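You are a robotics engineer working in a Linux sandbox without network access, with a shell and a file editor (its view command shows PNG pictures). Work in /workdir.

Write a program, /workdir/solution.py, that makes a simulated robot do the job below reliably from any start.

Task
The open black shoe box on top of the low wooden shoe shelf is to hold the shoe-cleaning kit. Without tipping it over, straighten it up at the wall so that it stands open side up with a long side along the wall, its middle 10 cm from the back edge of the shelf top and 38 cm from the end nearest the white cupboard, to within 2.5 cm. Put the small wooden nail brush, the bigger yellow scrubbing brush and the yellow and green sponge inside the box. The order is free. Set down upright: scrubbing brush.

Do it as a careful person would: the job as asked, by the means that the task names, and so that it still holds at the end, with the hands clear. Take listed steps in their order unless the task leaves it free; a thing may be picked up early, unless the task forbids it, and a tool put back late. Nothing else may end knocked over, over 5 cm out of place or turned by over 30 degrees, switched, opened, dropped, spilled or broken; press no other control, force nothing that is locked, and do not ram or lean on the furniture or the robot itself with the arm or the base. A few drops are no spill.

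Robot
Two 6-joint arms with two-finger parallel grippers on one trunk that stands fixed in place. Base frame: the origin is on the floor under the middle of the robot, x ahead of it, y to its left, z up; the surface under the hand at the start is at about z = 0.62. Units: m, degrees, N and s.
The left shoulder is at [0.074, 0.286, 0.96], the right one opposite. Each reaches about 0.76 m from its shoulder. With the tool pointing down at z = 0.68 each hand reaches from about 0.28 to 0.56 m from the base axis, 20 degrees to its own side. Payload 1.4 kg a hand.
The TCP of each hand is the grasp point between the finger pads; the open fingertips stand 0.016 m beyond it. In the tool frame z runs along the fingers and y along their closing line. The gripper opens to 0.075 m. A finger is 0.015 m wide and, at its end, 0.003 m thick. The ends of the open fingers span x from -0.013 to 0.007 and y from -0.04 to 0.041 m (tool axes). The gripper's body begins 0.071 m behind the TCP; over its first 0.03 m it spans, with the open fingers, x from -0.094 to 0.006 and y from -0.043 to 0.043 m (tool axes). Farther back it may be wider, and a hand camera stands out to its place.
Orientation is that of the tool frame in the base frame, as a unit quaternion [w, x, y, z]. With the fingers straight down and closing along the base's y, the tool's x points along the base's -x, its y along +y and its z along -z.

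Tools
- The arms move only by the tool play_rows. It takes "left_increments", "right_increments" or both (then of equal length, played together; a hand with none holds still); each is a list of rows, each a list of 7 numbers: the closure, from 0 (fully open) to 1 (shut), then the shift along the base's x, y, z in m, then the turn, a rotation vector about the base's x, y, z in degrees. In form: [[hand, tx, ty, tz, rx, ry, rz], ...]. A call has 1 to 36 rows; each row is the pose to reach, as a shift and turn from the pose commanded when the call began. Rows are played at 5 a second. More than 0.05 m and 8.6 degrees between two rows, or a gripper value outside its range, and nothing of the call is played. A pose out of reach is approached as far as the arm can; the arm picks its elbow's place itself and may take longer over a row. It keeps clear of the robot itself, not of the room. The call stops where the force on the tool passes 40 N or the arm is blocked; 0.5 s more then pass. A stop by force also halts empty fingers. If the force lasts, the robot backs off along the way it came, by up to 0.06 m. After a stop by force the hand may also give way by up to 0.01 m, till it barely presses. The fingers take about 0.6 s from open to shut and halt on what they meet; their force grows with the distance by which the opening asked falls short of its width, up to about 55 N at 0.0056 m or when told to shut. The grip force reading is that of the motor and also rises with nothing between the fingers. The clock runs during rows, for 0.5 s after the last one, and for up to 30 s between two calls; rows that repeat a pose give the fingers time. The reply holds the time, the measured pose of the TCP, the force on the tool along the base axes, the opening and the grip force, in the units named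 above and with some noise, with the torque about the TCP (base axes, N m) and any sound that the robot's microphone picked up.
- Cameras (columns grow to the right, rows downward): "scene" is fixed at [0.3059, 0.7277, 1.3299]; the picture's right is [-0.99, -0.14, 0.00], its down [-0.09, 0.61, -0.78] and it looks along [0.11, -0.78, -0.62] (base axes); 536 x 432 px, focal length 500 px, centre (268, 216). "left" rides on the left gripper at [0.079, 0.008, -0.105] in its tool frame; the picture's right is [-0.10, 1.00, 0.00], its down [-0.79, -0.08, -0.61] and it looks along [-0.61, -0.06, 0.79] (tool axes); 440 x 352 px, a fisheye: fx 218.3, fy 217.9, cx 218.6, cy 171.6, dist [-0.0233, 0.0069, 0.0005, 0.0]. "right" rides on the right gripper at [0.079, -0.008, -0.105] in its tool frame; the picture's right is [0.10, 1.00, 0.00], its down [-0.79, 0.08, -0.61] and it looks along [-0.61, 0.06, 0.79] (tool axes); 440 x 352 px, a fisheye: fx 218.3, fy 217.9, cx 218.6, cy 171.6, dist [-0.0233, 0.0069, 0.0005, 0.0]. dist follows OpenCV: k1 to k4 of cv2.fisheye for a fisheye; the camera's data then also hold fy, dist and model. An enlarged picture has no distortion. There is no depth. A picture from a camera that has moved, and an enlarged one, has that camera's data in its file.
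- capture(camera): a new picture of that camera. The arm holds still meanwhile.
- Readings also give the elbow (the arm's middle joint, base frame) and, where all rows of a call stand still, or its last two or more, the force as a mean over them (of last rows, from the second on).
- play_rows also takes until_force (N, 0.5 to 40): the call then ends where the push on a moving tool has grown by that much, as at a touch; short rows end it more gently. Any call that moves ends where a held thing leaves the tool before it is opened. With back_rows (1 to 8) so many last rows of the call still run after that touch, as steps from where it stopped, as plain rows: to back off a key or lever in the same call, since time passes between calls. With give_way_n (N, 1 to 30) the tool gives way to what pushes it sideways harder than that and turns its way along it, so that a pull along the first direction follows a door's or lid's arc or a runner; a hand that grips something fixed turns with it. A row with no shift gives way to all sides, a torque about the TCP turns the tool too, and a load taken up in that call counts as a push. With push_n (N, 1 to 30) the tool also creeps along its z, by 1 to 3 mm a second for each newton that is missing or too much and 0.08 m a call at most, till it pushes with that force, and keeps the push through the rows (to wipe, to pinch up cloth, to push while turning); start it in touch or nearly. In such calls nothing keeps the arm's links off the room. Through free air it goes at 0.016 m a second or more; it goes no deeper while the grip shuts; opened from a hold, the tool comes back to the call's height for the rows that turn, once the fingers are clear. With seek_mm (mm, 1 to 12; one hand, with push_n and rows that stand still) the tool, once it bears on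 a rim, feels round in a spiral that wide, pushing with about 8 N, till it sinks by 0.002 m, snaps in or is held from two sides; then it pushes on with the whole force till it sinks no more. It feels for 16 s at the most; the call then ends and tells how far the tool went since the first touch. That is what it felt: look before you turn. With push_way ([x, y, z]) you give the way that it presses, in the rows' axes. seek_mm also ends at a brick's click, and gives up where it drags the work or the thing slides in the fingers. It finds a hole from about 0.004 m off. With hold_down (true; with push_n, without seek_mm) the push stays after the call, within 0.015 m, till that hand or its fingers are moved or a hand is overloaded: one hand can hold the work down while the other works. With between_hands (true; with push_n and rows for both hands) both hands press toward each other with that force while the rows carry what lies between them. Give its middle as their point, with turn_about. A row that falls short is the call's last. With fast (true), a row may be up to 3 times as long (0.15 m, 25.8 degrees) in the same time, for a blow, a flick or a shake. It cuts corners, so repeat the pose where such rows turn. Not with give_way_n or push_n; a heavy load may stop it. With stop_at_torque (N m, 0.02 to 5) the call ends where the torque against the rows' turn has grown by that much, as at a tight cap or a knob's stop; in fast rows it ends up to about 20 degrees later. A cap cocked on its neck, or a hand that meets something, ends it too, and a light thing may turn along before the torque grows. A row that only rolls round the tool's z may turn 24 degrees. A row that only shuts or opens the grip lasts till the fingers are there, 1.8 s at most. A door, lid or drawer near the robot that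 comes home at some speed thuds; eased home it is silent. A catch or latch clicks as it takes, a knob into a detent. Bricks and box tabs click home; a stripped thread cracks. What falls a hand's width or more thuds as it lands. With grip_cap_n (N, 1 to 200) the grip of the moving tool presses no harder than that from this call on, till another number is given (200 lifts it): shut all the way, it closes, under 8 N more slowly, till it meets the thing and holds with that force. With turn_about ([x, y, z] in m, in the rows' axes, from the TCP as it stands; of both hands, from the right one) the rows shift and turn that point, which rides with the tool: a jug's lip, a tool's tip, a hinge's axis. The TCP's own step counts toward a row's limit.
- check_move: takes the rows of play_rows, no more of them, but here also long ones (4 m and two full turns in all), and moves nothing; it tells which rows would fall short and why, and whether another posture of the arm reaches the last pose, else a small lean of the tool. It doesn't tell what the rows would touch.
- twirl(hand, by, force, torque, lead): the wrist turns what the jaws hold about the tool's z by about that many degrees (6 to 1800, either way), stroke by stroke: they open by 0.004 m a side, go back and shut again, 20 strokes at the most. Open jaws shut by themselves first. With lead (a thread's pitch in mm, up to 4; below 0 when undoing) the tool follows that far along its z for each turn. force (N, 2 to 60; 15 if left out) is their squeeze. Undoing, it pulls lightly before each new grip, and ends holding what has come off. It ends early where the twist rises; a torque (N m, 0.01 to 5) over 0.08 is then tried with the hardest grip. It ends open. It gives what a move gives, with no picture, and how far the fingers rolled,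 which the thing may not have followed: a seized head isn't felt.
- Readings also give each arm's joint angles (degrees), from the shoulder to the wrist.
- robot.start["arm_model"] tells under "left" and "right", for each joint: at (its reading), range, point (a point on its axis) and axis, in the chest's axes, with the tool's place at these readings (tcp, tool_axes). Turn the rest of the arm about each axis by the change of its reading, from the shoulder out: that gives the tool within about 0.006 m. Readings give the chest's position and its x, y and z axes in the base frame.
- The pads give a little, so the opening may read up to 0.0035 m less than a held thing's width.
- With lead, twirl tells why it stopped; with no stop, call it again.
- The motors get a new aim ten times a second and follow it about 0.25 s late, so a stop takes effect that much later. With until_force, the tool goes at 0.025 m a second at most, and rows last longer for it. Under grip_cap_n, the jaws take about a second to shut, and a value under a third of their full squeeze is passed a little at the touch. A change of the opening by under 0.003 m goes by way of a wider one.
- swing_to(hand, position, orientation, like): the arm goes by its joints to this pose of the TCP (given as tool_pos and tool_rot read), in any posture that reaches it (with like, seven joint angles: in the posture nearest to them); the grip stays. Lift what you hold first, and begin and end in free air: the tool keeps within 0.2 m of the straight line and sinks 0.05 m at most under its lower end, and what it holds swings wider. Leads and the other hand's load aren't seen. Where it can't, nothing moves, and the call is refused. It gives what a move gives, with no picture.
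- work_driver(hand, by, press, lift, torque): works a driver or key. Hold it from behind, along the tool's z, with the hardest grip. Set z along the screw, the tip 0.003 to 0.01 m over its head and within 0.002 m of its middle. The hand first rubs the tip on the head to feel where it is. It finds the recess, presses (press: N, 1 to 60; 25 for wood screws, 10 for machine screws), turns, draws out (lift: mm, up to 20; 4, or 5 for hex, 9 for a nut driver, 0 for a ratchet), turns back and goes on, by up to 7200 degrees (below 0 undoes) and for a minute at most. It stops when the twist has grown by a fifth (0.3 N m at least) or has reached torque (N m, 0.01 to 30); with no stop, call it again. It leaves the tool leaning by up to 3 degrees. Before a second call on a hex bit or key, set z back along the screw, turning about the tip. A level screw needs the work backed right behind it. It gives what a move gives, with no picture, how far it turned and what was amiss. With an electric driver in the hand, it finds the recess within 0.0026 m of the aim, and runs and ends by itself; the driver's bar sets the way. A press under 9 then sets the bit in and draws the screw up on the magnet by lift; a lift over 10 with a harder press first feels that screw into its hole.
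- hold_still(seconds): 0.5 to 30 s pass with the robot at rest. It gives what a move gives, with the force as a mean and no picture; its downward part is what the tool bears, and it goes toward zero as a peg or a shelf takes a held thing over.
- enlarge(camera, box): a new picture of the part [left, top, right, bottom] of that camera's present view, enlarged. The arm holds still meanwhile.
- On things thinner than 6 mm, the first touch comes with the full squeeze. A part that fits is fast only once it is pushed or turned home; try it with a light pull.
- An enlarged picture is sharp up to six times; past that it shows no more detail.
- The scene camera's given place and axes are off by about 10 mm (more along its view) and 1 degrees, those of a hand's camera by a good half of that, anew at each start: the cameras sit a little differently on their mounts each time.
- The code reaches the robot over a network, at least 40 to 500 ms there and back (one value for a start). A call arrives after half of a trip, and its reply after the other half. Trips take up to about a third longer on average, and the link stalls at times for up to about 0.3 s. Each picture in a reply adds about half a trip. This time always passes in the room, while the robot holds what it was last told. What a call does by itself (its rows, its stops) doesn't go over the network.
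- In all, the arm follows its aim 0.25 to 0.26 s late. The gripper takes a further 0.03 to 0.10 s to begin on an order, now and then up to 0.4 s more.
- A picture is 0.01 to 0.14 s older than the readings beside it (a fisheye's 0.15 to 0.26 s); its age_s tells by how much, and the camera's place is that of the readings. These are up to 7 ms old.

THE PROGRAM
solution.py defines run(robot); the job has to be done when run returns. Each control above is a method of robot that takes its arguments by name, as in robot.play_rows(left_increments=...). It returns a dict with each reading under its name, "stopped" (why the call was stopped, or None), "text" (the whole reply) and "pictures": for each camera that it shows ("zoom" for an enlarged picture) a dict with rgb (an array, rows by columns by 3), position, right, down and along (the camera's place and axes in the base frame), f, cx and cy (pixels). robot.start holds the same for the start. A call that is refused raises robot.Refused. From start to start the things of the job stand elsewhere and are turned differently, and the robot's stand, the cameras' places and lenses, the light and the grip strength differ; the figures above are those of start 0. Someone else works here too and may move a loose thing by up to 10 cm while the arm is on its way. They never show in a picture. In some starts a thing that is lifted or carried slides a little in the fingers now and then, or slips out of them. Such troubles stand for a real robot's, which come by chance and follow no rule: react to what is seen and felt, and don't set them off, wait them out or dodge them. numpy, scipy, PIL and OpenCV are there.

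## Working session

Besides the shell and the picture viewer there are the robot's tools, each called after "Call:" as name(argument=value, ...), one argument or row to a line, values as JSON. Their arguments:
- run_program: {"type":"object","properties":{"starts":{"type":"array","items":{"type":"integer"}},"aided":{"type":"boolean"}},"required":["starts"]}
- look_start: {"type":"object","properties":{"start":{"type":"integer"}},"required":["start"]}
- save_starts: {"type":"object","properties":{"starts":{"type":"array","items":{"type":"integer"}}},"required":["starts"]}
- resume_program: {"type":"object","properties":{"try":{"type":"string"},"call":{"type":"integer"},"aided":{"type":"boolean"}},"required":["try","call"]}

Start 0 reads:
time_s: 0.0
left_tool_pos: [0.2665, 0.0541, 0.9834]
left_tool_rot: [-0.001, 0.002, 1.0, -0.005]
left_force: [0.3, 0.3, -0.4]
left_wrist_torque: [0.04, 0.0, -0.02]
left_grip_width: 0.0749
left_grip_force: 0.0
left_joint angles: [44.2, 17.1, 0.0, 84.1, 78.4, 89.5, 44.1]
left_elbow: [0.1301, 0.232, 1.2119]
right_tool_pos: [0.3242, -0.2241, 1.0149]
right_tool_rot: [0.0, 0.001, 1.0, 0.003]
right_force: [-0.8, 0.2, -0.7]
right_wrist_torque: [0.02, 0.0, -0.02]
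right_grip_width: 0.0749
right_grip_force: 0.0
right_joint angles: [13.6, 10.3, 0.0, 85.4, 84.2, 89.6, 13.7]
right_elbow: [0.1251, -0.284, 1.2201]
chest position: [0.0, 0.0001, 0.9601]
chest axes: [[1.0, 0.0, 0.0], [0.0, 1.0, 0.0], [0.0, 0.0, 1.0]]
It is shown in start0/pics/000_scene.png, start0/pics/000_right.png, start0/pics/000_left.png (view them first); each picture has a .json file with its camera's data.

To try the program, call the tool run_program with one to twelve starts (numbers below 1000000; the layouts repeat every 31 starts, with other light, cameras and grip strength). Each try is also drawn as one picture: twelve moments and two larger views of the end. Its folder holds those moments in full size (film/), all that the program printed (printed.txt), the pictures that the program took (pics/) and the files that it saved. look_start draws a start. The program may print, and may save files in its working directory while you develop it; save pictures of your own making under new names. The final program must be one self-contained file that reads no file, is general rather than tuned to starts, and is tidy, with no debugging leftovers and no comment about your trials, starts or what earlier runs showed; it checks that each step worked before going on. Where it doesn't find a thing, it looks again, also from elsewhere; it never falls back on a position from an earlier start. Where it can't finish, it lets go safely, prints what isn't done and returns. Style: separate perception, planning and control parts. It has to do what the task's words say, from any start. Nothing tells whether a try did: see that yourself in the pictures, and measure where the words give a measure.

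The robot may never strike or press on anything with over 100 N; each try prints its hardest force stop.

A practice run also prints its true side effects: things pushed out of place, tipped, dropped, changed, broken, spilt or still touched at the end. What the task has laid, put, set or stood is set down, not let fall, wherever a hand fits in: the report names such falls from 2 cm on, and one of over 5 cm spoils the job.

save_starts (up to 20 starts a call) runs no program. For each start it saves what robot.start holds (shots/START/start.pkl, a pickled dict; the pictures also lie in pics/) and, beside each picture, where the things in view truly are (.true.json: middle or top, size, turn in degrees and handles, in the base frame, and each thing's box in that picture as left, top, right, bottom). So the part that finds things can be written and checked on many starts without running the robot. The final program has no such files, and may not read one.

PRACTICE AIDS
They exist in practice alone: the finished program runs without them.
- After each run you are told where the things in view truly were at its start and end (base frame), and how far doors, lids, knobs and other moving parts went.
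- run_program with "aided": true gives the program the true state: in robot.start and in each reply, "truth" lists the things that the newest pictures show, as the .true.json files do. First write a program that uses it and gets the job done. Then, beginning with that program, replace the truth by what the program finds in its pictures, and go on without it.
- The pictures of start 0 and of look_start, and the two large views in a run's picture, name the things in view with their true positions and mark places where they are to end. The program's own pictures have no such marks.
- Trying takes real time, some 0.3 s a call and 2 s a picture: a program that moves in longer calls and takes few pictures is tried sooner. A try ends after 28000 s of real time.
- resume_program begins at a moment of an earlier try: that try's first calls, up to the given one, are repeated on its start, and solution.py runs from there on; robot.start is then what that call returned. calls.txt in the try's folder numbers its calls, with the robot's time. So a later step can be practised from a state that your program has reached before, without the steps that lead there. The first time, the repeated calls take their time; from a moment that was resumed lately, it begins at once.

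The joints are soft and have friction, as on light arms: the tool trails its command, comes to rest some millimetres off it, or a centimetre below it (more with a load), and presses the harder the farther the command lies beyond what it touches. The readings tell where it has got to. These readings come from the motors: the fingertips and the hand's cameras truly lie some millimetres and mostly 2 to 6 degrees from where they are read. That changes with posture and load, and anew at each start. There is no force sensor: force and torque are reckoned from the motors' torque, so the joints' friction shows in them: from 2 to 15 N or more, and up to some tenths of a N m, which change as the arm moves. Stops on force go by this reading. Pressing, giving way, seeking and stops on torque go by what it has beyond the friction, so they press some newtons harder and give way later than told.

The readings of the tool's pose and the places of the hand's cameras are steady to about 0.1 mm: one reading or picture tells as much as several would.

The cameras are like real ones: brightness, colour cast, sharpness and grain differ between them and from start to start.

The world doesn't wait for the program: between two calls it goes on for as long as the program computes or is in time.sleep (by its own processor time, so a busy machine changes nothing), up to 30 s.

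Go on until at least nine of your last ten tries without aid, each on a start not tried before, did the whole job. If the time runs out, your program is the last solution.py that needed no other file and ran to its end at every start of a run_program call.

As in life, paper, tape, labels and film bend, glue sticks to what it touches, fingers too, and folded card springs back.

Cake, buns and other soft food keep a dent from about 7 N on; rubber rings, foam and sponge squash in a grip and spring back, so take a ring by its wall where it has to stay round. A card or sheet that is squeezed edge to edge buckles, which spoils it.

```bash
cd /workdir && ls -laR . | head -50 && cat start0/pics/*.json; nproc; free -g; python3 -c "import cv2, scipy, numpy; print(cv2.__version__, scipy.__version__, numpy.__version__)"; pip list 2>/dev/null | head -80
```

```text
.:
total 16
drwxr-xr-x  4 agent agent 4096 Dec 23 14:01 .
drwxr-xr-x 22 root  root  4096 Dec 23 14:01 ..
drwxr-xr-x  2 agent agent 4096 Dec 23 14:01 pics
drwxr-xr-x  3 agent agent 4096 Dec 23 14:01 start0

./pics:
total 8
drwxr-xr-x 2 agent agent 4096 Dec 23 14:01 .
drwxr-xr-x 4 agent agent 4096 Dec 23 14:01 ..

./start0:
total 12
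drwxr-xr-x 3 agent agent 4096 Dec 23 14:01 .
drwxr-xr-x 4 agent agent 4096 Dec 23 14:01 ..
drwxr-xr-x 2 agent agent 4096 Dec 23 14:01 pics

./start0/pics:
total 712
drwxr-xr-x 2 agent agent   4096 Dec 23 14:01 .
drwxr-xr-x 3 agent agent   4096 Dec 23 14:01 ..
-rw-r--r-- 1 agent agent    272 Jan  1  1970 000_left.json
-rw-r--r-- 1 agent agent 239630 Jan  1  1970 000_left.png
-rw-r--r-- 1 agent agent    272 Jan  1  1970 000_right.json
-rw-r--r-- 1 agent agent 171271 Jan  1  1970 000_right.png
-rw-r--r-- 1 agent agent    198 Jan  1  1970 000_scene.json
-rw-r--r-- 1 agent agent 291727 Jan  1  1970 000_scene.png
{"position": [0.1874, 0.0633, 1.0887], "right": [0.1016, 0.9948, -0.012], "down": [0.7866, -0.0729, 0.6132], "along": [0.6091, -0.0718, -0.7898], "f": 218.3, "cx": 218.6, "cy": 171.6, "fy": 217.9, "dist": [-0.0233, 0.0069, 0.0005, 0.0], "model": "fisheye", "age_s": 0.214}{"position": [0.2445, -0.2319, 1.1199], "right": [-0.0947, 0.9955, 0.0052], "down": [0.7869, 0.0717, 0.6129], "along": [0.6097, 0.0621, -0.7901], "f": 218.3, "cx": 218.6, "cy": 171.6, "fy": 217.9, "dist": [-0.0233, 0.0069, 0.0005, 0.0], "model": "fisheye", "age_s": 0.236}{"position": [0.3059, 0.7277, 1.3299], "right": [-0.9898, -0.1428, 0.0], "down": [-0.0886, 0.6141, -0.7842], "along": [0.112, -0.7762, -0.6205], "f": 500.3, "cx": 268.0, "cy": 216.0, "age_s": 0.105}2
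               total        used        free      shared  buff/cache   available
Mem:               3           0           3           0           0           3
Swap:              0           0           0
4.12.0 1.16.1 2.3.5
```

View /workdir/start0/pics/000_scene.png

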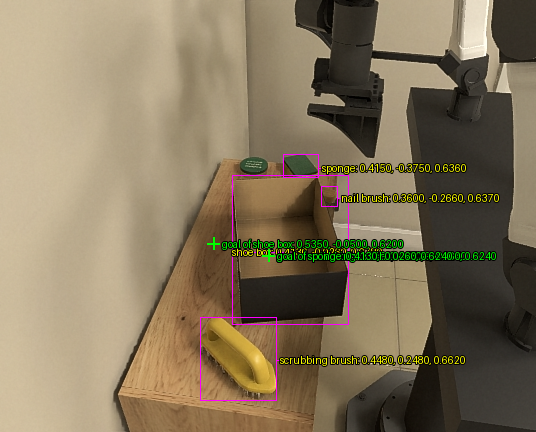

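View /workdir/start0/pics/000_right.png

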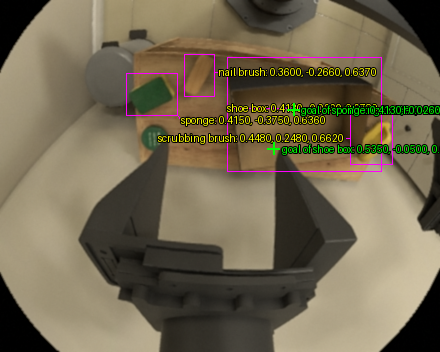

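View /workdir/start0/pics/000_left.png

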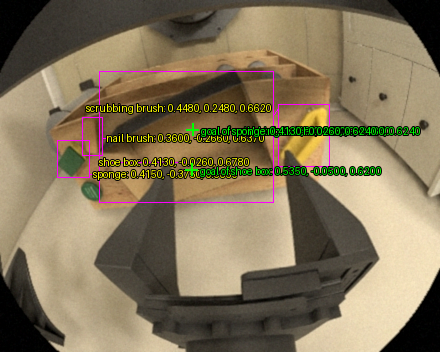

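Call:
save_starts(
  starts=[0,1,2,3,4,5,6,7,8,9,10,11,12,13,14,15,16,17,18,19],
)

```text
shots/0: start.pkl, pics/000_scene.true.json, pics/000_right.true.json, pics/000_left.true.json
shots/1: start.pkl, pics/000_scene.true.json, pics/000_right.true.json, pics/000_left.true.json
shots/2: start.pkl, pics/000_scene.true.json, pics/000_right.true.json, pics/000_left.true.json
shots/3: start.pkl, pics/000_scene.true.json, pics/000_right.true.json, pics/000_left.true.json
shots/4: start.pkl, pics/000_scene.true.json, pics/000_right.true.json, pics/000_left.true.json
shots/5: start.pkl, pics/000_scene.true.json, pics/000_right.true.json, pics/000_left.true.json
shots/6: start.pkl, pics/000_scene.true.json, pics/000_right.true.json, pics/000_left.true.json
shots/7: start.pkl, pics/000_scene.true.json, pics/000_right.true.json, pics/000_left.true.json
shots/8: start.pkl, pics/000_scene.true.json, pics/000_right.true.json, pics/000_left.true.json
shots/9: start.pkl, pics/000_scene.true.json, pics/000_right.true.json, pics/000_left.true.json
shots/10: start.pkl, pics/000_scene.true.json, pics/000_right.true.json, pics/000_left.true.json
shots/11: start.pkl, pics/000_scene.true.json, pics/000_right.true.json, pics/000_left.true.json
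shots/12: start.pkl, pics/000_scene.true.json, pics/000_right.true.json, pics/000_left.true.json
shots/13: start.pkl, pics/000_scene.true.json, pics/000_right.true.json, pics/000_left.true.json
shots/14: start.pkl, pics/000_scene.true.json, pics/000_right.true.json, pics/000_left.true.json
shots/15: start.pkl, pics/000_scene.true.json, pics/000_right.true.json, pics/000_left.true.json
shots/16: start.pkl, pics/000_scene.true.json, pics/000_right.true.json, pics/000_left.true.json
shots/17: start.pkl, pics/000_scene.true.json, pics/000_right.true.json, pics/000_left.true.json
shots/18: start.pkl, pics/000_scene.true.json, pics/000_right.true.json, pics/000_left.true.json
shots/19: start.pkl, pics/000_scene.true.json, pics/000_right.true.json, pics/000_left.true.json
```

```bash
cd /workdir && ls shots/0 shots/0/pics && cat shots/0/pics/000_scene.true.json && python3 -c "
import pickle, numpy as np
d=pickle.load(open('shots/0/start.pkl','rb'))
for k,v in d.items():
    if k=='pictures':
        for c,p in v.items():
            print(c,{a:(b if a!='rgb' else b.shape) for a,b in p.items()})
    else: print(k,':',v)
"
```

```text
shots/0:
pics
start.pkl

shots/0/pics:
000_left.json
000_left.png
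000_left.true.json
000_right.json
000_right.png
000_right.true.json
000_scene.json
000_scene.png
000_scene.true.json
{"time_s": 0.0, "things": [{"name": "shoe box", "centre": [0.413, -0.026, 0.678], "size": [0.311, 0.191, 0.116], "yaw": 105.0, "tilt": 0, "foot_top_z": [0.62, 0.736], "box": [232, 175, 348, 324]}, {"name": "shoe shelf top", "top": [0.475, -0.05, 0.62], "size": [0.74, 0.31], "yaw": -90.0}, {"name": "nail brush", "centre": [0.36, -0.266, 0.637], "size": [0.095, 0.036, 0.034], "yaw": -22.0, "tilt": 0, "foot_top_z": [0.62, 0.654], "box": [321, 186, 337, 206]}, {"name": "shoe box", "top": [0.413, -0.026, 0.624], "size": [0.304, 0.184], "yaw": 105.0}, {"name": "scrubbing brush", "centre": [0.448, 0.248, 0.662], "size": [0.163, 0.063, 0.084], "yaw": 144.0, "tilt": 0, "foot_top_z": [0.62, 0.704], "handles": [[0.455, 0.242, 0.695]], "box": [200, 317, 276, 400]}, {"name": "sponge", "centre": [0.415, -0.375, 0.636], "corners": [[0.419, -0.321, 0.649], [0.367, -0.35, 0.623], [0.411, -0.429, 0.623], [0.463, -0.4, 0.637]], "top_z": 0.652, "box": [283, 154, 318, 177]}]}stopped : None
text : time_s: 0.0
left_tool_pos: [0.2665, 0.0541, 0.9834]
left_tool_rot: [-0.001, 0.002, 1.0, -0.005]
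left_force: [0.3, 0.3, -0.4]
left_wrist_torque: [0.04, 0.0, -0.02]
left_grip_width: 0.0749
left_grip_force: 0.0
left_joint angles: [44.2, 17.1, 0.0, 84.1, 78.4, 89.5, 44.1]
left_elbow: [0.1301, 0.232, 1.2119]
right_tool_pos: [0.3242, -0.2241, 1.0149]
right_tool_rot: [0.0, 0.001, 1.0, 0.003]
right_force: [-0.8, 0.2, -0.7]
right_wrist_torque: [0.02, 0.0, -0.02]
right_grip_width: 0.0749
right_grip_force: 0.0
right_joint angles: [13.6, 10.3, 0.0, 85.4, 84.2, 89.6, 13.7]
right_elbow: [0.1251, -0.284, 1.2201]
chest position: [0.0, 0.0001, 0.9601]
chest axes: [[1.0, 0.0, 0.0], [0.0, 1.0, 0.0], [0.0, 0.0, 1.0]]
time_s : 0.0
left_tool_pos : [0.2665, 0.0541, 0.9834]
left_tool_rot : [-0.001, 0.002, 1.0, -0.005]
left_force : [0.3, 0.3, -0.4]
left_wrist_torque : [0.04, 0.0, -0.02]
left_grip_width : 0.0749
left_grip_force : 0.0
left_joint angles : [44.2, 17.1, 0.0, 84.1, 78.4, 89.5, 44.1]
left_elbow : [0.1301, 0.232, 1.2119]
right_tool_pos : [0.3242, -0.2241, 1.0149]
right_tool_rot : [0.0, 0.001, 1.0, 0.003]
right_force : [-0.8, 0.2, -0.7]
right_wrist_torque : [0.02, 0.0, -0.02]
right_grip_width : 0.0749
right_grip_force : 0.0
right_joint angles : [13.6, 10.3, 0.0, 85.4, 84.2, 89.6, 13.7]
right_elbow : [0.1251, -0.284, 1.2201]
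chest position : [0.0, 0.0001, 0.9601]
chest axes : [[1.0, 0.0, 0.0], [0.0, 1.0, 0.0], [0.0, 0.0, 1.0]]
scene {'position': array([0.3059, 0.7277, 1.3299]), 'right': array([-0.9898, -0.1428,  0.    ]), 'down': array([-0.0886,  0.6141, -0.7842]), 'along': array([ 0.112 , -0.7762, -0.6205]), 'f': 500.3, 'cx': 268.0, 'cy': 216.0, 'age_s': 0.105, 'rgb': (432, 536, 3)}
right {'position': array([ 0.2445, -0.2319,  1.1199]), 'right': array([-0.0947,  0.9955,  0.0052]), 'down': array([0.7869, 0.0717, 0.6129]), 'along': array([ 0.6097,  0.0621, -0.7901]), 'f': 218.3, 'cx': 218.6, 'cy': 171.6, 'fy': 217.9, 'dist': array([-0.0233,  0.0069,  0.0005,  0.    ]), 'model': 'fisheye', 'age_s': 0.236, 'rgb': (352, 440, 3)}
left {'position': array([0.1874, 0.0633, 1.0887]), 'right': array([ 0.1016,  0.9948, -0.012 ]), 'down': array([ 0.7866, -0.0729,  0.6132]), 'along': array([ 0.6091, -0.0718, -0.7898]), 'f': 218.3, 'cx': 218.6, 'cy': 171.6, 'fy': 217.9, 'dist': array([-0.0233,  0.0069,  0.0005,  0.    ]), 'model': 'fisheye', 'age_s': 0.214, 'rgb': (352, 440, 3)}
arm_model : {'left': {'at': [44.22, 17.06, 0.0, 84.13, 78.4, 89.5, 44.05], 'range': [[-148.0, 173.0], [-88.0, 118.0], [0.0, 0.0], [2.0, 175.0], [-88.0, 88.0], [2.0, 178.0], [-118.0, 118.0]], 'point': [[0.06, 0.3, -0.0409], [0.0743, 0.286, 0.0], [0.0743, 0.286, 0.0], [0.1298, 0.232, 0.2524], [0.3104, 0.0563, 0.2637], [0.3391, 0.0284, 0.19], [0.3108, 0.0555, 0.1544]], 'axis': [[0.0, 0.0, -1.0], [0.6974, 0.7167, 0.0], [0.0, 0.0, 0.0], [0.6974, 0.7167, 0.0], [0.6974, 0.7167, 0.0], [0.7166, -0.6974, 0.0071], [0.001, 0.0113, 0.9999]], 'slides': [False, False, False, False, False, False, False], 'tcp': [0.2666, 0.0542, 0.0234], 'tool_axes': [[-1.0, 0.003, 0.001], [0.0029, 0.9999, -0.0113], [-0.001, -0.0113, -0.9999]]}, 'right': {'at': [13.61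, 10.33, 0.0, 85.39, 84.24, 89.65, 13.71], 'range': [[-148.0, 173.0], [-88.0, 118.0], [0.0, 0.0], [2.0, 175.0], [-88.0, 88.0], [2.0, 178.0], [-118.0, 118.0]], 'point': [[0.06, -0.3, -0.0409], [0.0794, -0.2953, 0.0], [0.0794, -0.2953, 0.0], [0.1254, -0.2841, 0.2597], [0.3682, -0.2253, 0.295], [0.4066, -0.2161, 0.2211], [0.3682, -0.2251, 0.1857]], 'axis': [[0.0, 0.0, 1.0], [-0.2353, 0.9719, 0.0], [0.0, 0.0, 0.0], [-0.2353, 0.9719, 0.0], [-0.2353, 0.9719, 0.0], [-0.9719, -0.2353, -0.0008], [-0.0007, 0.0061, -1.0]], 'slides': [False, False, False, False, False, False, False], 'tcp': [0.3241, -0.2243, 0.0548], 'tool_axes': [[-1.0, 0.0017, 0.0007], [0.0017, 1.0, 0.0061], [-0.0007, 0.0061, -1.0]]}}
```

```bash
cd /workdir && mkdir -p dev view && cat > dev/summ.py <<'E'
import json,pickle,sys,glob,os
import numpy as np
for s in sorted(int(os.path.basename(p)) for p in glob.glob('shots/*')):
    d=pickle.load(open(f'shots/{s}/start.pkl','rb'))
    th={}
    for c in ['scene','left','right']:
        for t in json.load(open(f'shots/{s}/pics/000_{c}.true.json'))['things']:
            t.pop('box',None)
            th[(t['name'],'top' in t)]=t
    print('---',s, 'cam',d['pictures']['scene']['position'],d['pictures']['scene']['along'],d['pictures']['scene']['f'],'L',d['left_tool_pos'],'R',d['right_tool_pos'],d['chest position'])
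    for k,t in th.items():
        print('  ',' '.join(f'{a}={b}' if a!='name' else b for a,b in t.items()))
E
python3 dev/summ.py
```

```text
--- 0 cam [0.3059 0.7277 1.3299] [ 0.112  -0.7762 -0.6205] 500.3 L [0.2665, 0.0541, 0.9834] R [0.3242, -0.2241, 1.0149] [0.0, 0.0001, 0.9601]
   shoe box centre=[0.413, -0.026, 0.678] size=[0.311, 0.191, 0.116] yaw=105.0 tilt=0 foot_top_z=[0.62, 0.736]
   shoe shelf top top=[0.475, -0.05, 0.62] size=[0.74, 0.31] yaw=-90.0
   nail brush centre=[0.36, -0.266, 0.637] size=[0.095, 0.036, 0.034] yaw=-22.0 tilt=0 foot_top_z=[0.62, 0.654]
   shoe box top=[0.413, -0.026, 0.624] size=[0.304, 0.184] yaw=105.0
   scrubbing brush centre=[0.448, 0.248, 0.662] size=[0.163, 0.063, 0.084] yaw=144.0 tilt=0 foot_top_z=[0.62, 0.704] handles=[[0.455, 0.242, 0.695]]
   sponge centre=[0.415, -0.375, 0.636] corners=[[0.419, -0.321, 0.649], [0.367, -0.35, 0.623], [0.411, -0.429, 0.623], [0.463, -0.4, 0.637]] top_z=0.652
--- 1 cam [0.0616 0.5999 1.4572] [ 0.4299 -0.5075 -0.7468] 593.5 L [0.2961, 0.1565, 1.0086] R [0.3679, -0.1417, 0.9274] [-0.0003, -0.0001, 0.96]
   shoe box centre=[0.462, 0.088, 0.678] size=[0.311, 0.191, 0.116] yaw=105.0 tilt=0 foot_top_z=[0.62, 0.736]
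   shoe shelf top top=[0.475, 0.0, 0.62] size=[0.74, 0.31] yaw=-90.0
   nail brush centre=[0.379, -0.161, 0.637] size=[0.095, 0.036, 0.034] yaw=177.0 tilt=0 foot_top_z=[0.62, 0.654]
   shoe box top=[0.462, 0.088, 0.624] size=[0.304, 0.184] yaw=105.0
   scrubbing brush centre=[0.417, 0.31, 0.662] size=[0.163, 0.063, 0.084] yaw=0.0 tilt=0 foot_top_z=[0.62, 0.704] handles=[[0.407, 0.31, 0.695]]
   sponge centre=[0.412, -0.28, 0.636] corners=[[0.418, -0.226, 0.623], [0.365, -0.254, 0.623], [0.406, -0.333, 0.637], [0.459, -0.306, 0.623]] top_z=0.652
   neutral polish lid centre=[0.55, -0.32, 0.639] size=[0.078, 0.076, 0.009] yaw=0.0 tilt=0 foot_top_z=[0.634, 0.643]
   neutral shoe polish tin centre=[0.55, -0.32, 0.63] size=[0.072, 0.072, 0.02] yaw=0.0 tilt=0 foot_top_z=[0.62, 0.64]
--- 2 cam [ 0.3476 -0.6832  1.4768] [-0.0404  0.6249 -0.7796] 448.4 L [0.2635, 0.0733, 0.9777] R [0.2968, -0.1497, 1.0171] [0.0002, -0.0, 0.96]
   shoe box centre=[0.36, -0.023, 0.678] size=[0.311, 0.191, 0.116] yaw=105.0 tilt=0 foot_top_z=[0.62, 0.736]
   shoe shelf top top=[0.425, -0.05, 0.62] size=[0.74, 0.31] yaw=-90.0
   nail brush centre=[0.365, -0.24, 0.637] size=[0.095, 0.036, 0.034] yaw=0.0 tilt=0 foot_top_z=[0.62, 0.654]
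   shoe box top=[0.36, -0.023, 0.624] size=[0.304, 0.184] yaw=105.0
   scrubbing brush centre=[0.516, 0.282, 0.662] size=[0.163, 0.063, 0.084] yaw=10.0 tilt=0 foot_top_z=[0.62, 0.704] handles=[[0.507, 0.28, 0.695]]
   sponge centre=[0.395, -0.336, 0.636] corners=[[0.413, -0.285, 0.623], [0.341, -0.338, 0.623], [0.377, -0.387, 0.623], [0.449, -0.334, 0.637]] top_z=0.652
--- 3 cam [ 0.4627 -0.6355  1.5189] [-0.1466  0.5702 -0.8083] 459.3 L [0.3181, 0.1034, 0.9499] R [0.3268, -0.221, 0.9257] [0.0, -0.0, 0.9599]
   shoe box centre=[0.457, -0.001, 0.678] size=[0.311, 0.191, 0.116] yaw=105.0 tilt=0 foot_top_z=[0.62, 0.736]
   shoe shelf top top=[0.475, -0.05, 0.62] size=[0.74, 0.31] yaw=-90.0
   nail brush centre=[0.457, -0.244, 0.637] size=[0.095, 0.036, 0.034] yaw=-10.0 tilt=0 foot_top_z=[0.62, 0.654]
   shoe box top=[0.457, -0.001, 0.624] size=[0.304, 0.184] yaw=105.0
   scrubbing brush centre=[0.479, 0.286, 0.662] size=[0.163, 0.063, 0.084] yaw=-163.0 tilt=0 foot_top_z=[0.62, 0.704] handles=[[0.488, 0.289, 0.695]]
   sponge centre=[0.387, -0.353, 0.636] corners=[[0.39, -0.299, 0.637], [0.336, -0.371, 0.649], [0.384, -0.407, 0.623], [0.438, -0.335, 0.623]] top_z=0.652
   neutral polish lid centre=[0.57, -0.347, 0.639] size=[0.078, 0.076, 0.009] yaw=0.0 tilt=0 foot_top_z=[0.634, 0.643]
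   neutral shoe polish tin centre=[0.57, -0.347, 0.63] size=[0.072, 0.072, 0.02] yaw=0.0 tilt=0 foot_top_z=[0.62, 0.64]
--- 4 cam [-0.0164 -0.7206  1.3599] [ 0.4526  0.5922 -0.6667] 492.7 L [0.3254, 0.0758, 0.9457] R [0.3219, -0.2252, 0.9756] [0.0, 0.0001, 0.9599]
   shoe box centre=[0.425, -0.044, 0.678] size=[0.311, 0.191, 0.116] yaw=105.0 tilt=0 foot_top_z=[0.62, 0.736]
   shoe shelf top top=[0.475, -0.1, 0.62] size=[0.74, 0.31] yaw=-90.0
   nail brush centre=[0.379, -0.269, 0.637] size=[0.095, 0.036, 0.034] yaw=-9.0 tilt=0 foot_top_z=[0.62, 0.654]
   shoe box top=[0.425, -0.044, 0.624] size=[0.304, 0.184] yaw=105.0
   scrubbing brush centre=[0.517, 0.233, 0.662] size=[0.163, 0.063, 0.084] yaw=-19.0 tilt=0 foot_top_z=[0.62, 0.704] handles=[[0.508, 0.236, 0.695]]
   sponge centre=[0.434, -0.394, 0.636] corners=[[0.469, -0.353, 0.623], [0.383, -0.377, 0.637], [0.399, -0.435, 0.623], [0.485, -0.411, 0.623]] top_z=0.652
--- 5 cam [-0.1841 -0.4623  1.5022] [ 0.4653  0.4238 -0.7771] 526.3 L [0.3288, 0.0645, 0.8928] R [0.329, -0.2187, 0.9319] [-0.0001, 0.0, 0.9601]
   shoe box centre=[0.389, -0.022, 0.678] size=[0.311, 0.191, 0.116] yaw=105.0 tilt=0 foot_top_z=[0.62, 0.736]
   shoe shelf top top=[0.425, -0.1, 0.62] size=[0.74, 0.31] yaw=-90.0
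   nail brush centre=[0.403, -0.265, 0.637] size=[0.095, 0.036, 0.034] yaw=74.0 tilt=0 foot_top_z=[0.62, 0.654]
   shoe box top=[0.389, -0.022, 0.624] size=[0.304, 0.184] yaw=105.0
   scrubbing brush centre=[0.395, 0.236, 0.662] size=[0.163, 0.063, 0.084] yaw=0.0 tilt=0 foot_top_z=[0.62, 0.704] handles=[[0.385, 0.236, 0.695]]
   sponge centre=[0.31, -0.334, 0.636] corners=[[0.339, -0.289, 0.623], [0.279, -0.29, 0.623], [0.281, -0.379, 0.637], [0.341, -0.378, 0.623]] top_z=0.652
   neutral polish lid centre=[0.52, -0.377, 0.639] size=[0.078, 0.076, 0.009] yaw=0.0 tilt=0 foot_top_z=[0.634, 0.643]
   neutral shoe polish tin centre=[0.52, -0.377, 0.63] size=[0.072, 0.072, 0.02] yaw=0.0 tilt=0 foot_top_z=[0.62, 0.64]
--- 6 cam [0.5658 0.5548 1.5398] [-0.1834 -0.4922 -0.8509] 405.6 L [0.3055, 0.1364, 0.958] R [0.3068, -0.1302, 0.9668] [0.0001, 0.0001, 0.96]
   shoe box centre=[0.514, 0.067, 0.678] size=[0.311, 0.191, 0.116] yaw=105.0 tilt=0 foot_top_z=[0.62, 0.736]
   shoe shelf top top=[0.525, 0.0, 0.62] size=[0.74, 0.31] yaw=-90.0
   nail brush centre=[0.499, -0.175, 0.637] size=[0.095, 0.036, 0.034] yaw=158.0 tilt=0 foot_top_z=[0.62, 0.654]
   shoe box top=[0.514, 0.067, 0.624] size=[0.304, 0.184] yaw=105.0
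   scrubbing brush centre=[0.499, 0.325, 0.662] size=[0.163, 0.063, 0.084] yaw=155.0 tilt=0 foot_top_z=[0.62, 0.704] handles=[[0.508, 0.321, 0.695]]
   sponge centre=[0.531, -0.329, 0.636] corners=[[0.535, -0.275, 0.623], [0.483, -0.304, 0.637], [0.527, -0.383, 0.649], [0.579, -0.354, 0.623]] top_z=0.652
--- 7 cam [ 0.4896 -0.6308  1.5335] [-0.1796  0.5571 -0.8108] 473.1 L [0.3072, 0.1315, 0.9866] R [0.3087, -0.1238, 0.9886] [0.0, -0.0001, 0.9602]
   shoe box centre=[0.431, 0.063, 0.678] size=[0.311, 0.191, 0.116] yaw=105.0 tilt=0 foot_top_z=[0.62, 0.736]
   shoe shelf top top=[0.475, -0.05, 0.62] size=[0.74, 0.31] yaw=-90.0
   nail brush centre=[0.374, -0.194, 0.637] size=[0.095, 0.036, 0.034] yaw=174.0 tilt=0 foot_top_z=[0.62, 0.654]
   shoe box top=[0.431, 0.063, 0.624] size=[0.304, 0.184] yaw=105.0
   scrubbing brush centre=[0.437, 0.297, 0.662] size=[0.163, 0.063, 0.084] yaw=0.0 tilt=0 foot_top_z=[0.62, 0.704] handles=[[0.427, 0.297, 0.695]]
   sponge centre=[0.388, -0.379, 0.636] corners=[[0.348, -0.343, 0.623], [0.339, -0.402, 0.623], [0.428, -0.415, 0.637], [0.437, -0.356, 0.623]] top_z=0.652
--- 8 cam [ 0.3038 -0.5805  1.5574] [ 0.0711  0.4727 -0.8783] 515.8 L [0.266, 0.0587, 0.9873] R [0.2923, -0.1582, 0.9959] [-0.0001, -0.0001, 0.96]
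   shoe box centre=[0.458, -0.025, 0.678] size=[0.311, 0.191, 0.116] yaw=105.0 tilt=0 foot_top_z=[0.62, 0.736]
   shoe shelf top top=[0.475, -0.05, 0.62] size=[0.74, 0.31] yaw=-90.0
   nail brush centre=[0.523, -0.239, 0.637] size=[0.095, 0.036, 0.034] yaw=10.0 tilt=0 foot_top_z=[0.62, 0.654]
   shoe box top=[0.458, -0.025, 0.624] size=[0.304, 0.184] yaw=105.0
   scrubbing brush centre=[0.444, 0.264, 0.662] size=[0.163, 0.063, 0.084] yaw=-178.0 tilt=0 foot_top_z=[0.62, 0.704] handles=[[0.454, 0.264, 0.695]]
   sponge centre=[0.446, -0.328, 0.636] corners=[[0.475, -0.282, 0.623], [0.415, -0.284, 0.623], [0.417, -0.373, 0.637], [0.477, -0.372, 0.623]] top_z=0.652
--- 9 cam [0.489  0.6829 1.453 ] [-0.0337 -0.6417 -0.7662] 481.0 L [0.3612, 0.1602, 0.9325] R [0.3648, -0.1486, 0.8932] [0.0001, -0.0, 0.96]
   shoe box centre=[0.481, 0.054, 0.678] size=[0.311, 0.191, 0.116] yaw=105.0 tilt=0 foot_top_z=[0.62, 0.736]
   shoe shelf top top=[0.525, 0.0, 0.62] size=[0.74, 0.31] yaw=-90.0
   nail brush centre=[0.552, -0.194, 0.637] size=[0.095, 0.036, 0.034] yaw=-58.0 tilt=0 foot_top_z=[0.62, 0.654]
   shoe box top=[0.481, 0.054, 0.624] size=[0.304, 0.184] yaw=105.0
   scrubbing brush centre=[0.551, 0.297, 0.662] size=[0.163, 0.063, 0.084] yaw=-17.0 tilt=0 foot_top_z=[0.62, 0.704] handles=[[0.542, 0.3, 0.695]]
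   sponge centre=[0.42, -0.321, 0.636] corners=[[0.429, -0.268, 0.623], [0.367, -0.333, 0.637], [0.411, -0.374, 0.623], [0.473, -0.309, 0.623]] top_z=0.652
   neutral polish lid centre=[0.597, -0.32, 0.639] size=[0.078, 0.076, 0.009] yaw=0.0 tilt=0 foot_top_z=[0.634, 0.643]
   neutral shoe polish tin centre=[0.597, -0.32, 0.63] size=[0.072, 0.072, 0.02] yaw=0.0 tilt=0 foot_top_z=[0.62, 0.64]
--- 10 cam [0.1517 0.6919 1.2577] [ 0.3773 -0.7387 -0.5585] 564.7 L [0.3101, 0.1232, 0.9802] R [0.2994, -0.1482, 0.9977] [0.0002, -0.0001, 0.96]
   shoe box centre=[0.533, 0.037, 0.678] size=[0.311, 0.191, 0.116] yaw=105.0 tilt=0 foot_top_z=[0.62, 0.736]
   shoe shelf top top=[0.525, -0.05, 0.62] size=[0.74, 0.31] yaw=-90.0
   nail brush centre=[0.49, -0.205, 0.637] size=[0.095, 0.036, 0.034] yaw=31.0 tilt=0 foot_top_z=[0.62, 0.654]
   shoe box top=[0.533, 0.037, 0.624] size=[0.304, 0.184] yaw=105.0
   scrubbing brush centre=[0.519, 0.289, 0.662] size=[0.163, 0.063, 0.084] yaw=-173.0 tilt=0 foot_top_z=[0.62, 0.704] handles=[[0.529, 0.291, 0.695]]
   sponge centre=[0.512, -0.327, 0.636] corners=[[0.493, -0.277, 0.637], [0.473, -0.364, 0.649], [0.531, -0.377, 0.623], [0.551, -0.29, 0.623]] top_z=0.652
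--- 11 cam [0.4382 0.681  1.3312] [-0.0557 -0.7492 -0.66  ] 492.2 L [0.2704, 0.0339, 0.9265] R [0.3164, -0.2352, 1.0209] [-0.0002, 0.0001, 0.96]
   shoe box centre=[0.418, -0.036, 0.678] size=[0.311, 0.191, 0.116] yaw=105.0 tilt=0 foot_top_z=[0.62, 0.736]
   shoe shelf top top=[0.475, -0.1, 0.62] size=[0.74, 0.31] yaw=-90.0
   nail brush centre=[0.349, -0.274, 0.637] size=[0.095, 0.036, 0.034] yaw=180.0 tilt=0 foot_top_z=[0.62, 0.654]
   shoe box top=[0.418, -0.036, 0.624] size=[0.304, 0.184] yaw=105.0
   scrubbing brush centre=[0.47, 0.194, 0.662] size=[0.163, 0.063, 0.084] yaw=-2.0 tilt=0 foot_top_z=[0.62, 0.704] handles=[[0.46, 0.194, 0.695]]
   sponge centre=[0.377, -0.378, 0.636] corners=[[0.372, -0.324, 0.623], [0.326, -0.362, 0.623], [0.382, -0.432, 0.649], [0.428, -0.394, 0.623]] top_z=0.652
--- 12 cam [0.1352 0.7646 1.2835] [ 0.3333 -0.7458 -0.5768] 555.2 L [0.3021, 0.1444, 1.0131] R [0.304, -0.1373, 0.9708] [-0.0, 0.0001, 0.96]
   shoe box centre=[0.497, 0.091, 0.678] size=[0.311, 0.191, 0.116] yaw=105.0 tilt=0 foot_top_z=[0.62, 0.736]
   shoe shelf top top=[0.525, 0.0, 0.62] size=[0.74, 0.31] yaw=-90.0
   nail brush centre=[0.402, -0.138, 0.637] size=[0.095, 0.036, 0.034] yaw=-4.0 tilt=0 foot_top_z=[0.62, 0.654]
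   shoe box top=[0.497, 0.091, 0.624] size=[0.304, 0.184] yaw=105.0
   scrubbing brush centre=[0.446, 0.335, 0.662] size=[0.163, 0.063, 0.084] yaw=-15.0 tilt=0 foot_top_z=[0.62, 0.704] handles=[[0.437, 0.337, 0.695]]
   sponge centre=[0.454, -0.328, 0.636] corners=[[0.474, -0.278, 0.637], [0.415, -0.291, 0.623], [0.435, -0.378, 0.623], [0.493, -0.365, 0.623]] top_z=0.652
--- 13 cam [-0.2608  0.7432  1.6912] [ 0.4511 -0.5233 -0.723 ] 593.5 L [0.3539, 0.1804, 0.9479] R [0.3572, -0.1673, 0.9213] [-0.0001, -0.0001, 0.96]
   shoe box centre=[0.443, 0.08, 0.678] size=[0.311, 0.191, 0.116] yaw=105.0 tilt=0 foot_top_z=[0.62, 0.736]
   shoe shelf top top=[0.425, 0.0, 0.62] size=[0.74, 0.31] yaw=-90.0
   nail brush centre=[0.311, -0.159, 0.637] size=[0.095, 0.036, 0.034] yaw=-113.0 tilt=0 foot_top_z=[0.62, 0.654]
   shoe box top=[0.443, 0.08, 0.624] size=[0.304, 0.184] yaw=105.0
   scrubbing brush centre=[0.363, 0.34, 0.662] size=[0.163, 0.063, 0.084] yaw=-169.0 tilt=0 foot_top_z=[0.62, 0.704] handles=[[0.373, 0.341, 0.695]]
   sponge centre=[0.364, -0.307, 0.636] corners=[[0.399, -0.266, 0.623], [0.313, -0.291, 0.637], [0.329, -0.348, 0.623], [0.415, -0.323, 0.623]] top_z=0.652
   neutral polish lid centre=[0.52, -0.295, 0.639] size=[0.078, 0.076, 0.009] yaw=0.0 tilt=0 foot_top_z=[0.634, 0.643]
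   neutral shoe polish tin centre=[0.52, -0.295, 0.63] size=[0.072, 0.072, 0.02] yaw=0.0 tilt=0 foot_top_z=[0.62, 0.64]
--- 14 cam [ 0.4785 -0.7038  1.4736] [-0.0925  0.637  -0.7653] 459.4 L [0.3194, 0.0982, 0.9443] R [0.2865, -0.1699, 1.0165] [0.0001, 0.0001, 0.9599]
   shoe box centre=[0.543, 0.05, 0.678] size=[0.311, 0.191, 0.116] yaw=105.0 tilt=0 foot_top_z=[0.62, 0.736]
   nail brush centre=[0.452, -0.203, 0.637] size=[0.095, 0.036, 0.034] yaw=-115.0 tilt=0 foot_top_z=[0.62, 0.654]
   shoe box top=[0.543, 0.05, 0.624] size=[0.304, 0.184] yaw=105.0
   scrubbing brush centre=[0.487, 0.286, 0.662] size=[0.163, 0.063, 0.084] yaw=0.0 tilt=0 foot_top_z=[0.62, 0.704] handles=[[0.477, 0.286, 0.695]]
   sponge centre=[0.462, -0.329, 0.636] corners=[[0.446, -0.278, 0.637], [0.408, -0.325, 0.623], [0.479, -0.38, 0.623], [0.516, -0.333, 0.623]] top_z=0.652
--- 15 cam [0.0641 0.6408 1.3875] [ 0.2982 -0.659  -0.6904] 576.1 L [0.3203, 0.0905, 0.9176] R [0.3126, -0.2401, 0.9657] [-0.0, -0.0, 0.96]
   shoe box centre=[0.433, 0.008, 0.678] size=[0.311, 0.191, 0.116] yaw=105.0 tilt=0 foot_top_z=[0.62, 0.736]
   shoe shelf top top=[0.425, -0.05, 0.62] size=[0.74, 0.31] yaw=-90.0
   nail brush centre=[0.321, -0.242, 0.637] size=[0.095, 0.036, 0.034] yaw=-40.0 tilt=0 foot_top_z=[0.62, 0.654]
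   shoe box top=[0.433, 0.008, 0.624] size=[0.304, 0.184] yaw=105.0
   scrubbing brush centre=[0.392, 0.259, 0.662] size=[0.163, 0.063, 0.084] yaw=-175.0 tilt=0 foot_top_z=[0.62, 0.704] handles=[[0.402, 0.26, 0.695]]
   sponge centre=[0.378, -0.36, 0.636] corners=[[0.374, -0.306, 0.623], [0.327, -0.343, 0.637], [0.382, -0.414, 0.649], [0.429, -0.377, 0.623]] top_z=0.652
   neutral polish lid centre=[0.486, -0.37, 0.639] size=[0.078, 0.076, 0.009] yaw=0.0 tilt=0 foot_top_z=[0.634, 0.643]
   neutral shoe polish tin centre=[0.486, -0.37, 0.63] size=[0.072, 0.072, 0.02] yaw=0.0 tilt=0 foot_top_z=[0.62, 0.64]
--- 16 cam [0.1195 0.5916 1.4021] [ 0.3599 -0.6041 -0.711 ] 584.3 L [0.3258, 0.0681, 0.9225] R [0.3302, -0.2703, 0.9675] [0.0, -0.0, 0.9602]
   shoe box centre=[0.444, -0.008, 0.678] size=[0.311, 0.191, 0.116] yaw=105.0 tilt=0 foot_top_z=[0.62, 0.736]
   shoe shelf top top=[0.475, -0.1, 0.62] size=[0.74, 0.31] yaw=-90.0
   nail brush centre=[0.349, -0.259, 0.637] size=[0.095, 0.036, 0.034] yaw=-98.0 tilt=0 foot_top_z=[0.62, 0.654]
   shoe box top=[0.444, -0.008, 0.624] size=[0.304, 0.184] yaw=105.0
   scrubbing brush centre=[0.423, 0.238, 0.662] size=[0.163, 0.063, 0.084] yaw=-167.0 tilt=0 foot_top_z=[0.62, 0.704] handles=[[0.432, 0.24, 0.695]]
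   sponge centre=[0.359, -0.387, 0.636] corners=[[0.359, -0.333, 0.623], [0.309, -0.367, 0.623], [0.359, -0.441, 0.637], [0.409, -0.407, 0.623]] top_z=0.652
   neutral polish lid centre=[0.57, -0.386, 0.639] size=[0.078, 0.076, 0.009] yaw=0.0 tilt=0 foot_top_z=[0.634, 0.643]
   neutral shoe polish tin centre=[0.57, -0.386, 0.63] size=[0.072, 0.072, 0.02] yaw=0.0 tilt=0 foot_top_z=[0.62, 0.64]
--- 17 cam [0.1988 0.6626 1.4036] [ 0.1932 -0.6699 -0.7169] 593.5 L [0.3171, 0.1056, 0.9346] R [0.323, -0.226, 0.9366] [-0.0001, 0.0001, 0.9599]
   shoe box centre=[0.41, 0.018, 0.678] size=[0.311, 0.191, 0.116] yaw=105.0 tilt=0 foot_top_z=[0.62, 0.736]
   shoe shelf top top=[0.425, -0.05, 0.62] size=[0.74, 0.31] yaw=-90.0
   nail brush centre=[0.372, -0.253, 0.637] size=[0.095, 0.036, 0.034] yaw=-57.0 tilt=0 foot_top_z=[0.62, 0.654]
   shoe box top=[0.41, 0.018, 0.624] size=[0.304, 0.184] yaw=105.0
   scrubbing brush centre=[0.357, 0.246, 0.662] size=[0.163, 0.063, 0.084] yaw=2.0 tilt=0 foot_top_z=[0.62, 0.704] handles=[[0.347, 0.246, 0.695]]
   sponge centre=[0.326, -0.388, 0.636] corners=[[0.301, -0.34, 0.623], [0.292, -0.43, 0.623], [0.351, -0.436, 0.649], [0.36, -0.347, 0.637]] top_z=0.652
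   neutral polish lid centre=[0.52, -0.387, 0.639] size=[0.078, 0.076, 0.009] yaw=0.0 tilt=0 foot_top_z=[0.634, 0.643]
   neutral shoe polish tin centre=[0.52, -0.387, 0.63] size=[0.072, 0.072, 0.02] yaw=0.0 tilt=0 foot_top_z=[0.62, 0.64]
--- 18 cam [0.418  0.6905 1.3895] [-0.0315 -0.7035 -0.71  ] 491.5 L [0.2623, 0.0778, 1.0015] R [0.3475, -0.1872, 0.9158] [-0.0001, -0.0001, 0.96]
   shoe box centre=[0.476, 0.011, 0.678] size=[0.311, 0.191, 0.116] yaw=105.0 tilt=0 foot_top_z=[0.62, 0.736]
   shoe shelf top top=[0.475, -0.05, 0.62] size=[0.74, 0.31] yaw=-90.0
   nail brush centre=[0.359, -0.226, 0.637] size=[0.095, 0.036, 0.034] yaw=-43.0 tilt=0 foot_top_z=[0.62, 0.654]
   shoe box top=[0.476, 0.011, 0.624] size=[0.304, 0.184] yaw=105.0
   scrubbing brush centre=[0.468, 0.27, 0.662] size=[0.163, 0.063, 0.084] yaw=5.0 tilt=0 foot_top_z=[0.62, 0.704] handles=[[0.458, 0.269, 0.695]]
   sponge centre=[0.441, -0.347, 0.636] corners=[[0.444, -0.293, 0.637], [0.392, -0.324, 0.623], [0.438, -0.401, 0.623], [0.49, -0.37, 0.623]] top_z=0.652
   neutral polish lid centre=[0.57, -0.389, 0.639] size=[0.078, 0.076, 0.009] yaw=0.0 tilt=0 foot_top_z=[0.634, 0.643]
   neutral shoe polish tin centre=[0.57, -0.389, 0.63] size=[0.072, 0.072, 0.02] yaw=0.0 tilt=0 foot_top_z=[0.62, 0.64]
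--- 19 cam [0.4599 0.5258 1.5591] [-0.0522 -0.5364 -0.8423] 450.3 L [0.2836, 0.4302, 0.9543] R [0.337, -0.2038, 0.9567] [-0.0001, 0.0, 0.96]
   shoe box centre=[0.502, 0.007, 0.678] size=[0.311, 0.191, 0.116] yaw=105.0 tilt=0 foot_top_z=[0.62, 0.736]
   shoe shelf top top=[0.475, -0.05, 0.62] size=[0.74, 0.31] yaw=-90.0
   nail brush centre=[0.404, -0.246, 0.637] size=[0.095, 0.036, 0.034] yaw=-51.0 tilt=0 foot_top_z=[0.62, 0.654]
   shoe box top=[0.502, 0.007, 0.624] size=[0.304, 0.184] yaw=105.0
   scrubbing brush centre=[0.498, 0.242, 0.662] size=[0.163, 0.063, 0.084] yaw=-174.0 tilt=0 foot_top_z=[0.62, 0.704] handles=[[0.508, 0.243, 0.695]]
   sponge centre=[0.372, -0.39, 0.636] corners=[[0.337, -0.349, 0.649], [0.321, -0.406, 0.637], [0.407, -0.431, 0.623], [0.423, -0.374, 0.637]] top_z=0.652
   shoe dryer door centre=[0.432, 0.751, 0.985] handles=[[0.565, 0.708, 0.985]] moves=turns axis=[0.0, 0.0, -1.0] pivot=[0.25, 0.744, 0.98] now=0.0 shut_open=[0.0, 110.0]
   shoe dryer knob centre=[0.493, 0.736, 0.829] handles=[[0.493, 0.735, 0.829]] moves=turns axis=[0.0, 1.0, 0.0] pivot=[0.493, 0.744, 0.829] now=0.0 shut_open=[0.0, 90.0]
   neutral polish lid centre=[0.529, -0.37, 0.639] size=[0.078, 0.076, 0.009] yaw=0.0 tilt=0 foot_top_z=[0.634, 0.643]
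   neutral shoe polish tin centre=[0.529, -0.37, 0.63] size=[0.072, 0.072, 0.02] yaw=0.0 tilt=0 foot_top_z=[0.62, 0.64]
```

```bash
cd /workdir && cat > dev/mont.py <<'E'
import pickle,sys,numpy as np,cv2
cam=sys.argv[1]; ss=[int(a) for a in sys.argv[3:]]; n=int(sys.argv[2])
ims=[]
for s in ss:
    im=pickle.load(open(f'shots/{s}/start.pkl','rb'))['pictures'][cam]['rgb'].copy()
    cv2.putText(im,str(s),(5,20),0,0.7,(255,0,0),2); ims.append(im)
while len(ims)%n: ims.append(ims[0]*0)
cv2.imwrite('view/m.png',np.vstack([np.hstack(ims[i:i+n]) for i in range(0,len(ims),n)])[...,::-1])
E
python3 dev/mont.py scene 4 0 1 2 3 4 5 6 7 8 9 10 11
```

```text
(no output)
```

View /workdir/view/m.png

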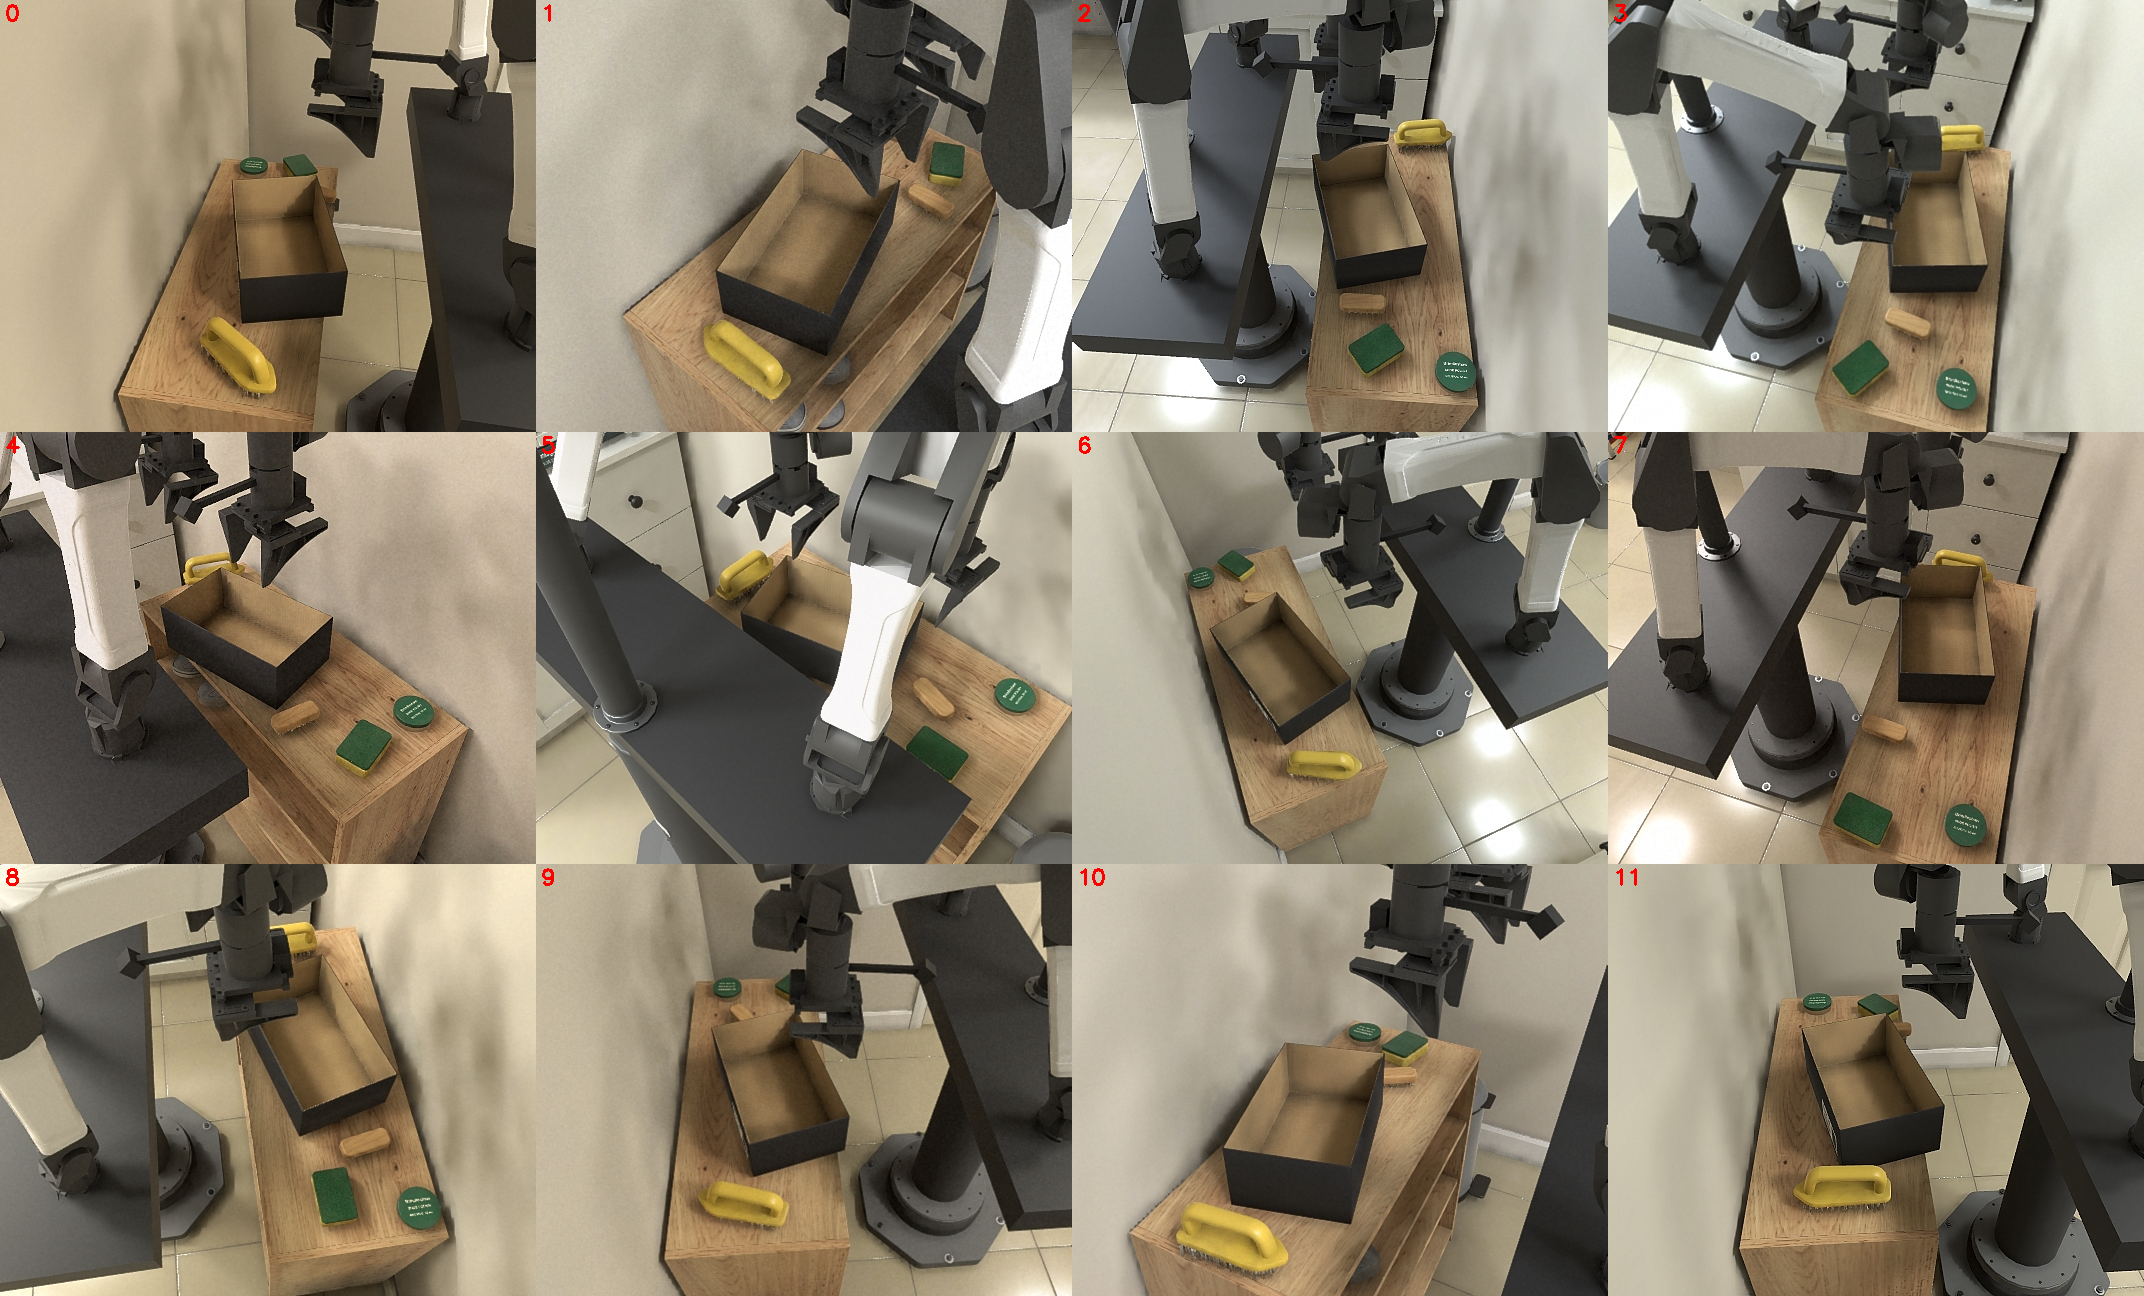

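```bash
cd /workdir && python3 dev/mont.py scene 4 12 13 14 15 16 17 18 19 && cp view/m.png view/m1.png && python3 dev/mont.py right 4 0 1 2 3 4 5 6 7 && cp view/m.png view/m2.png && python3 dev/mont.py left 4 0 1 2 3 4 5 6 19
```

```text
(no output)
```

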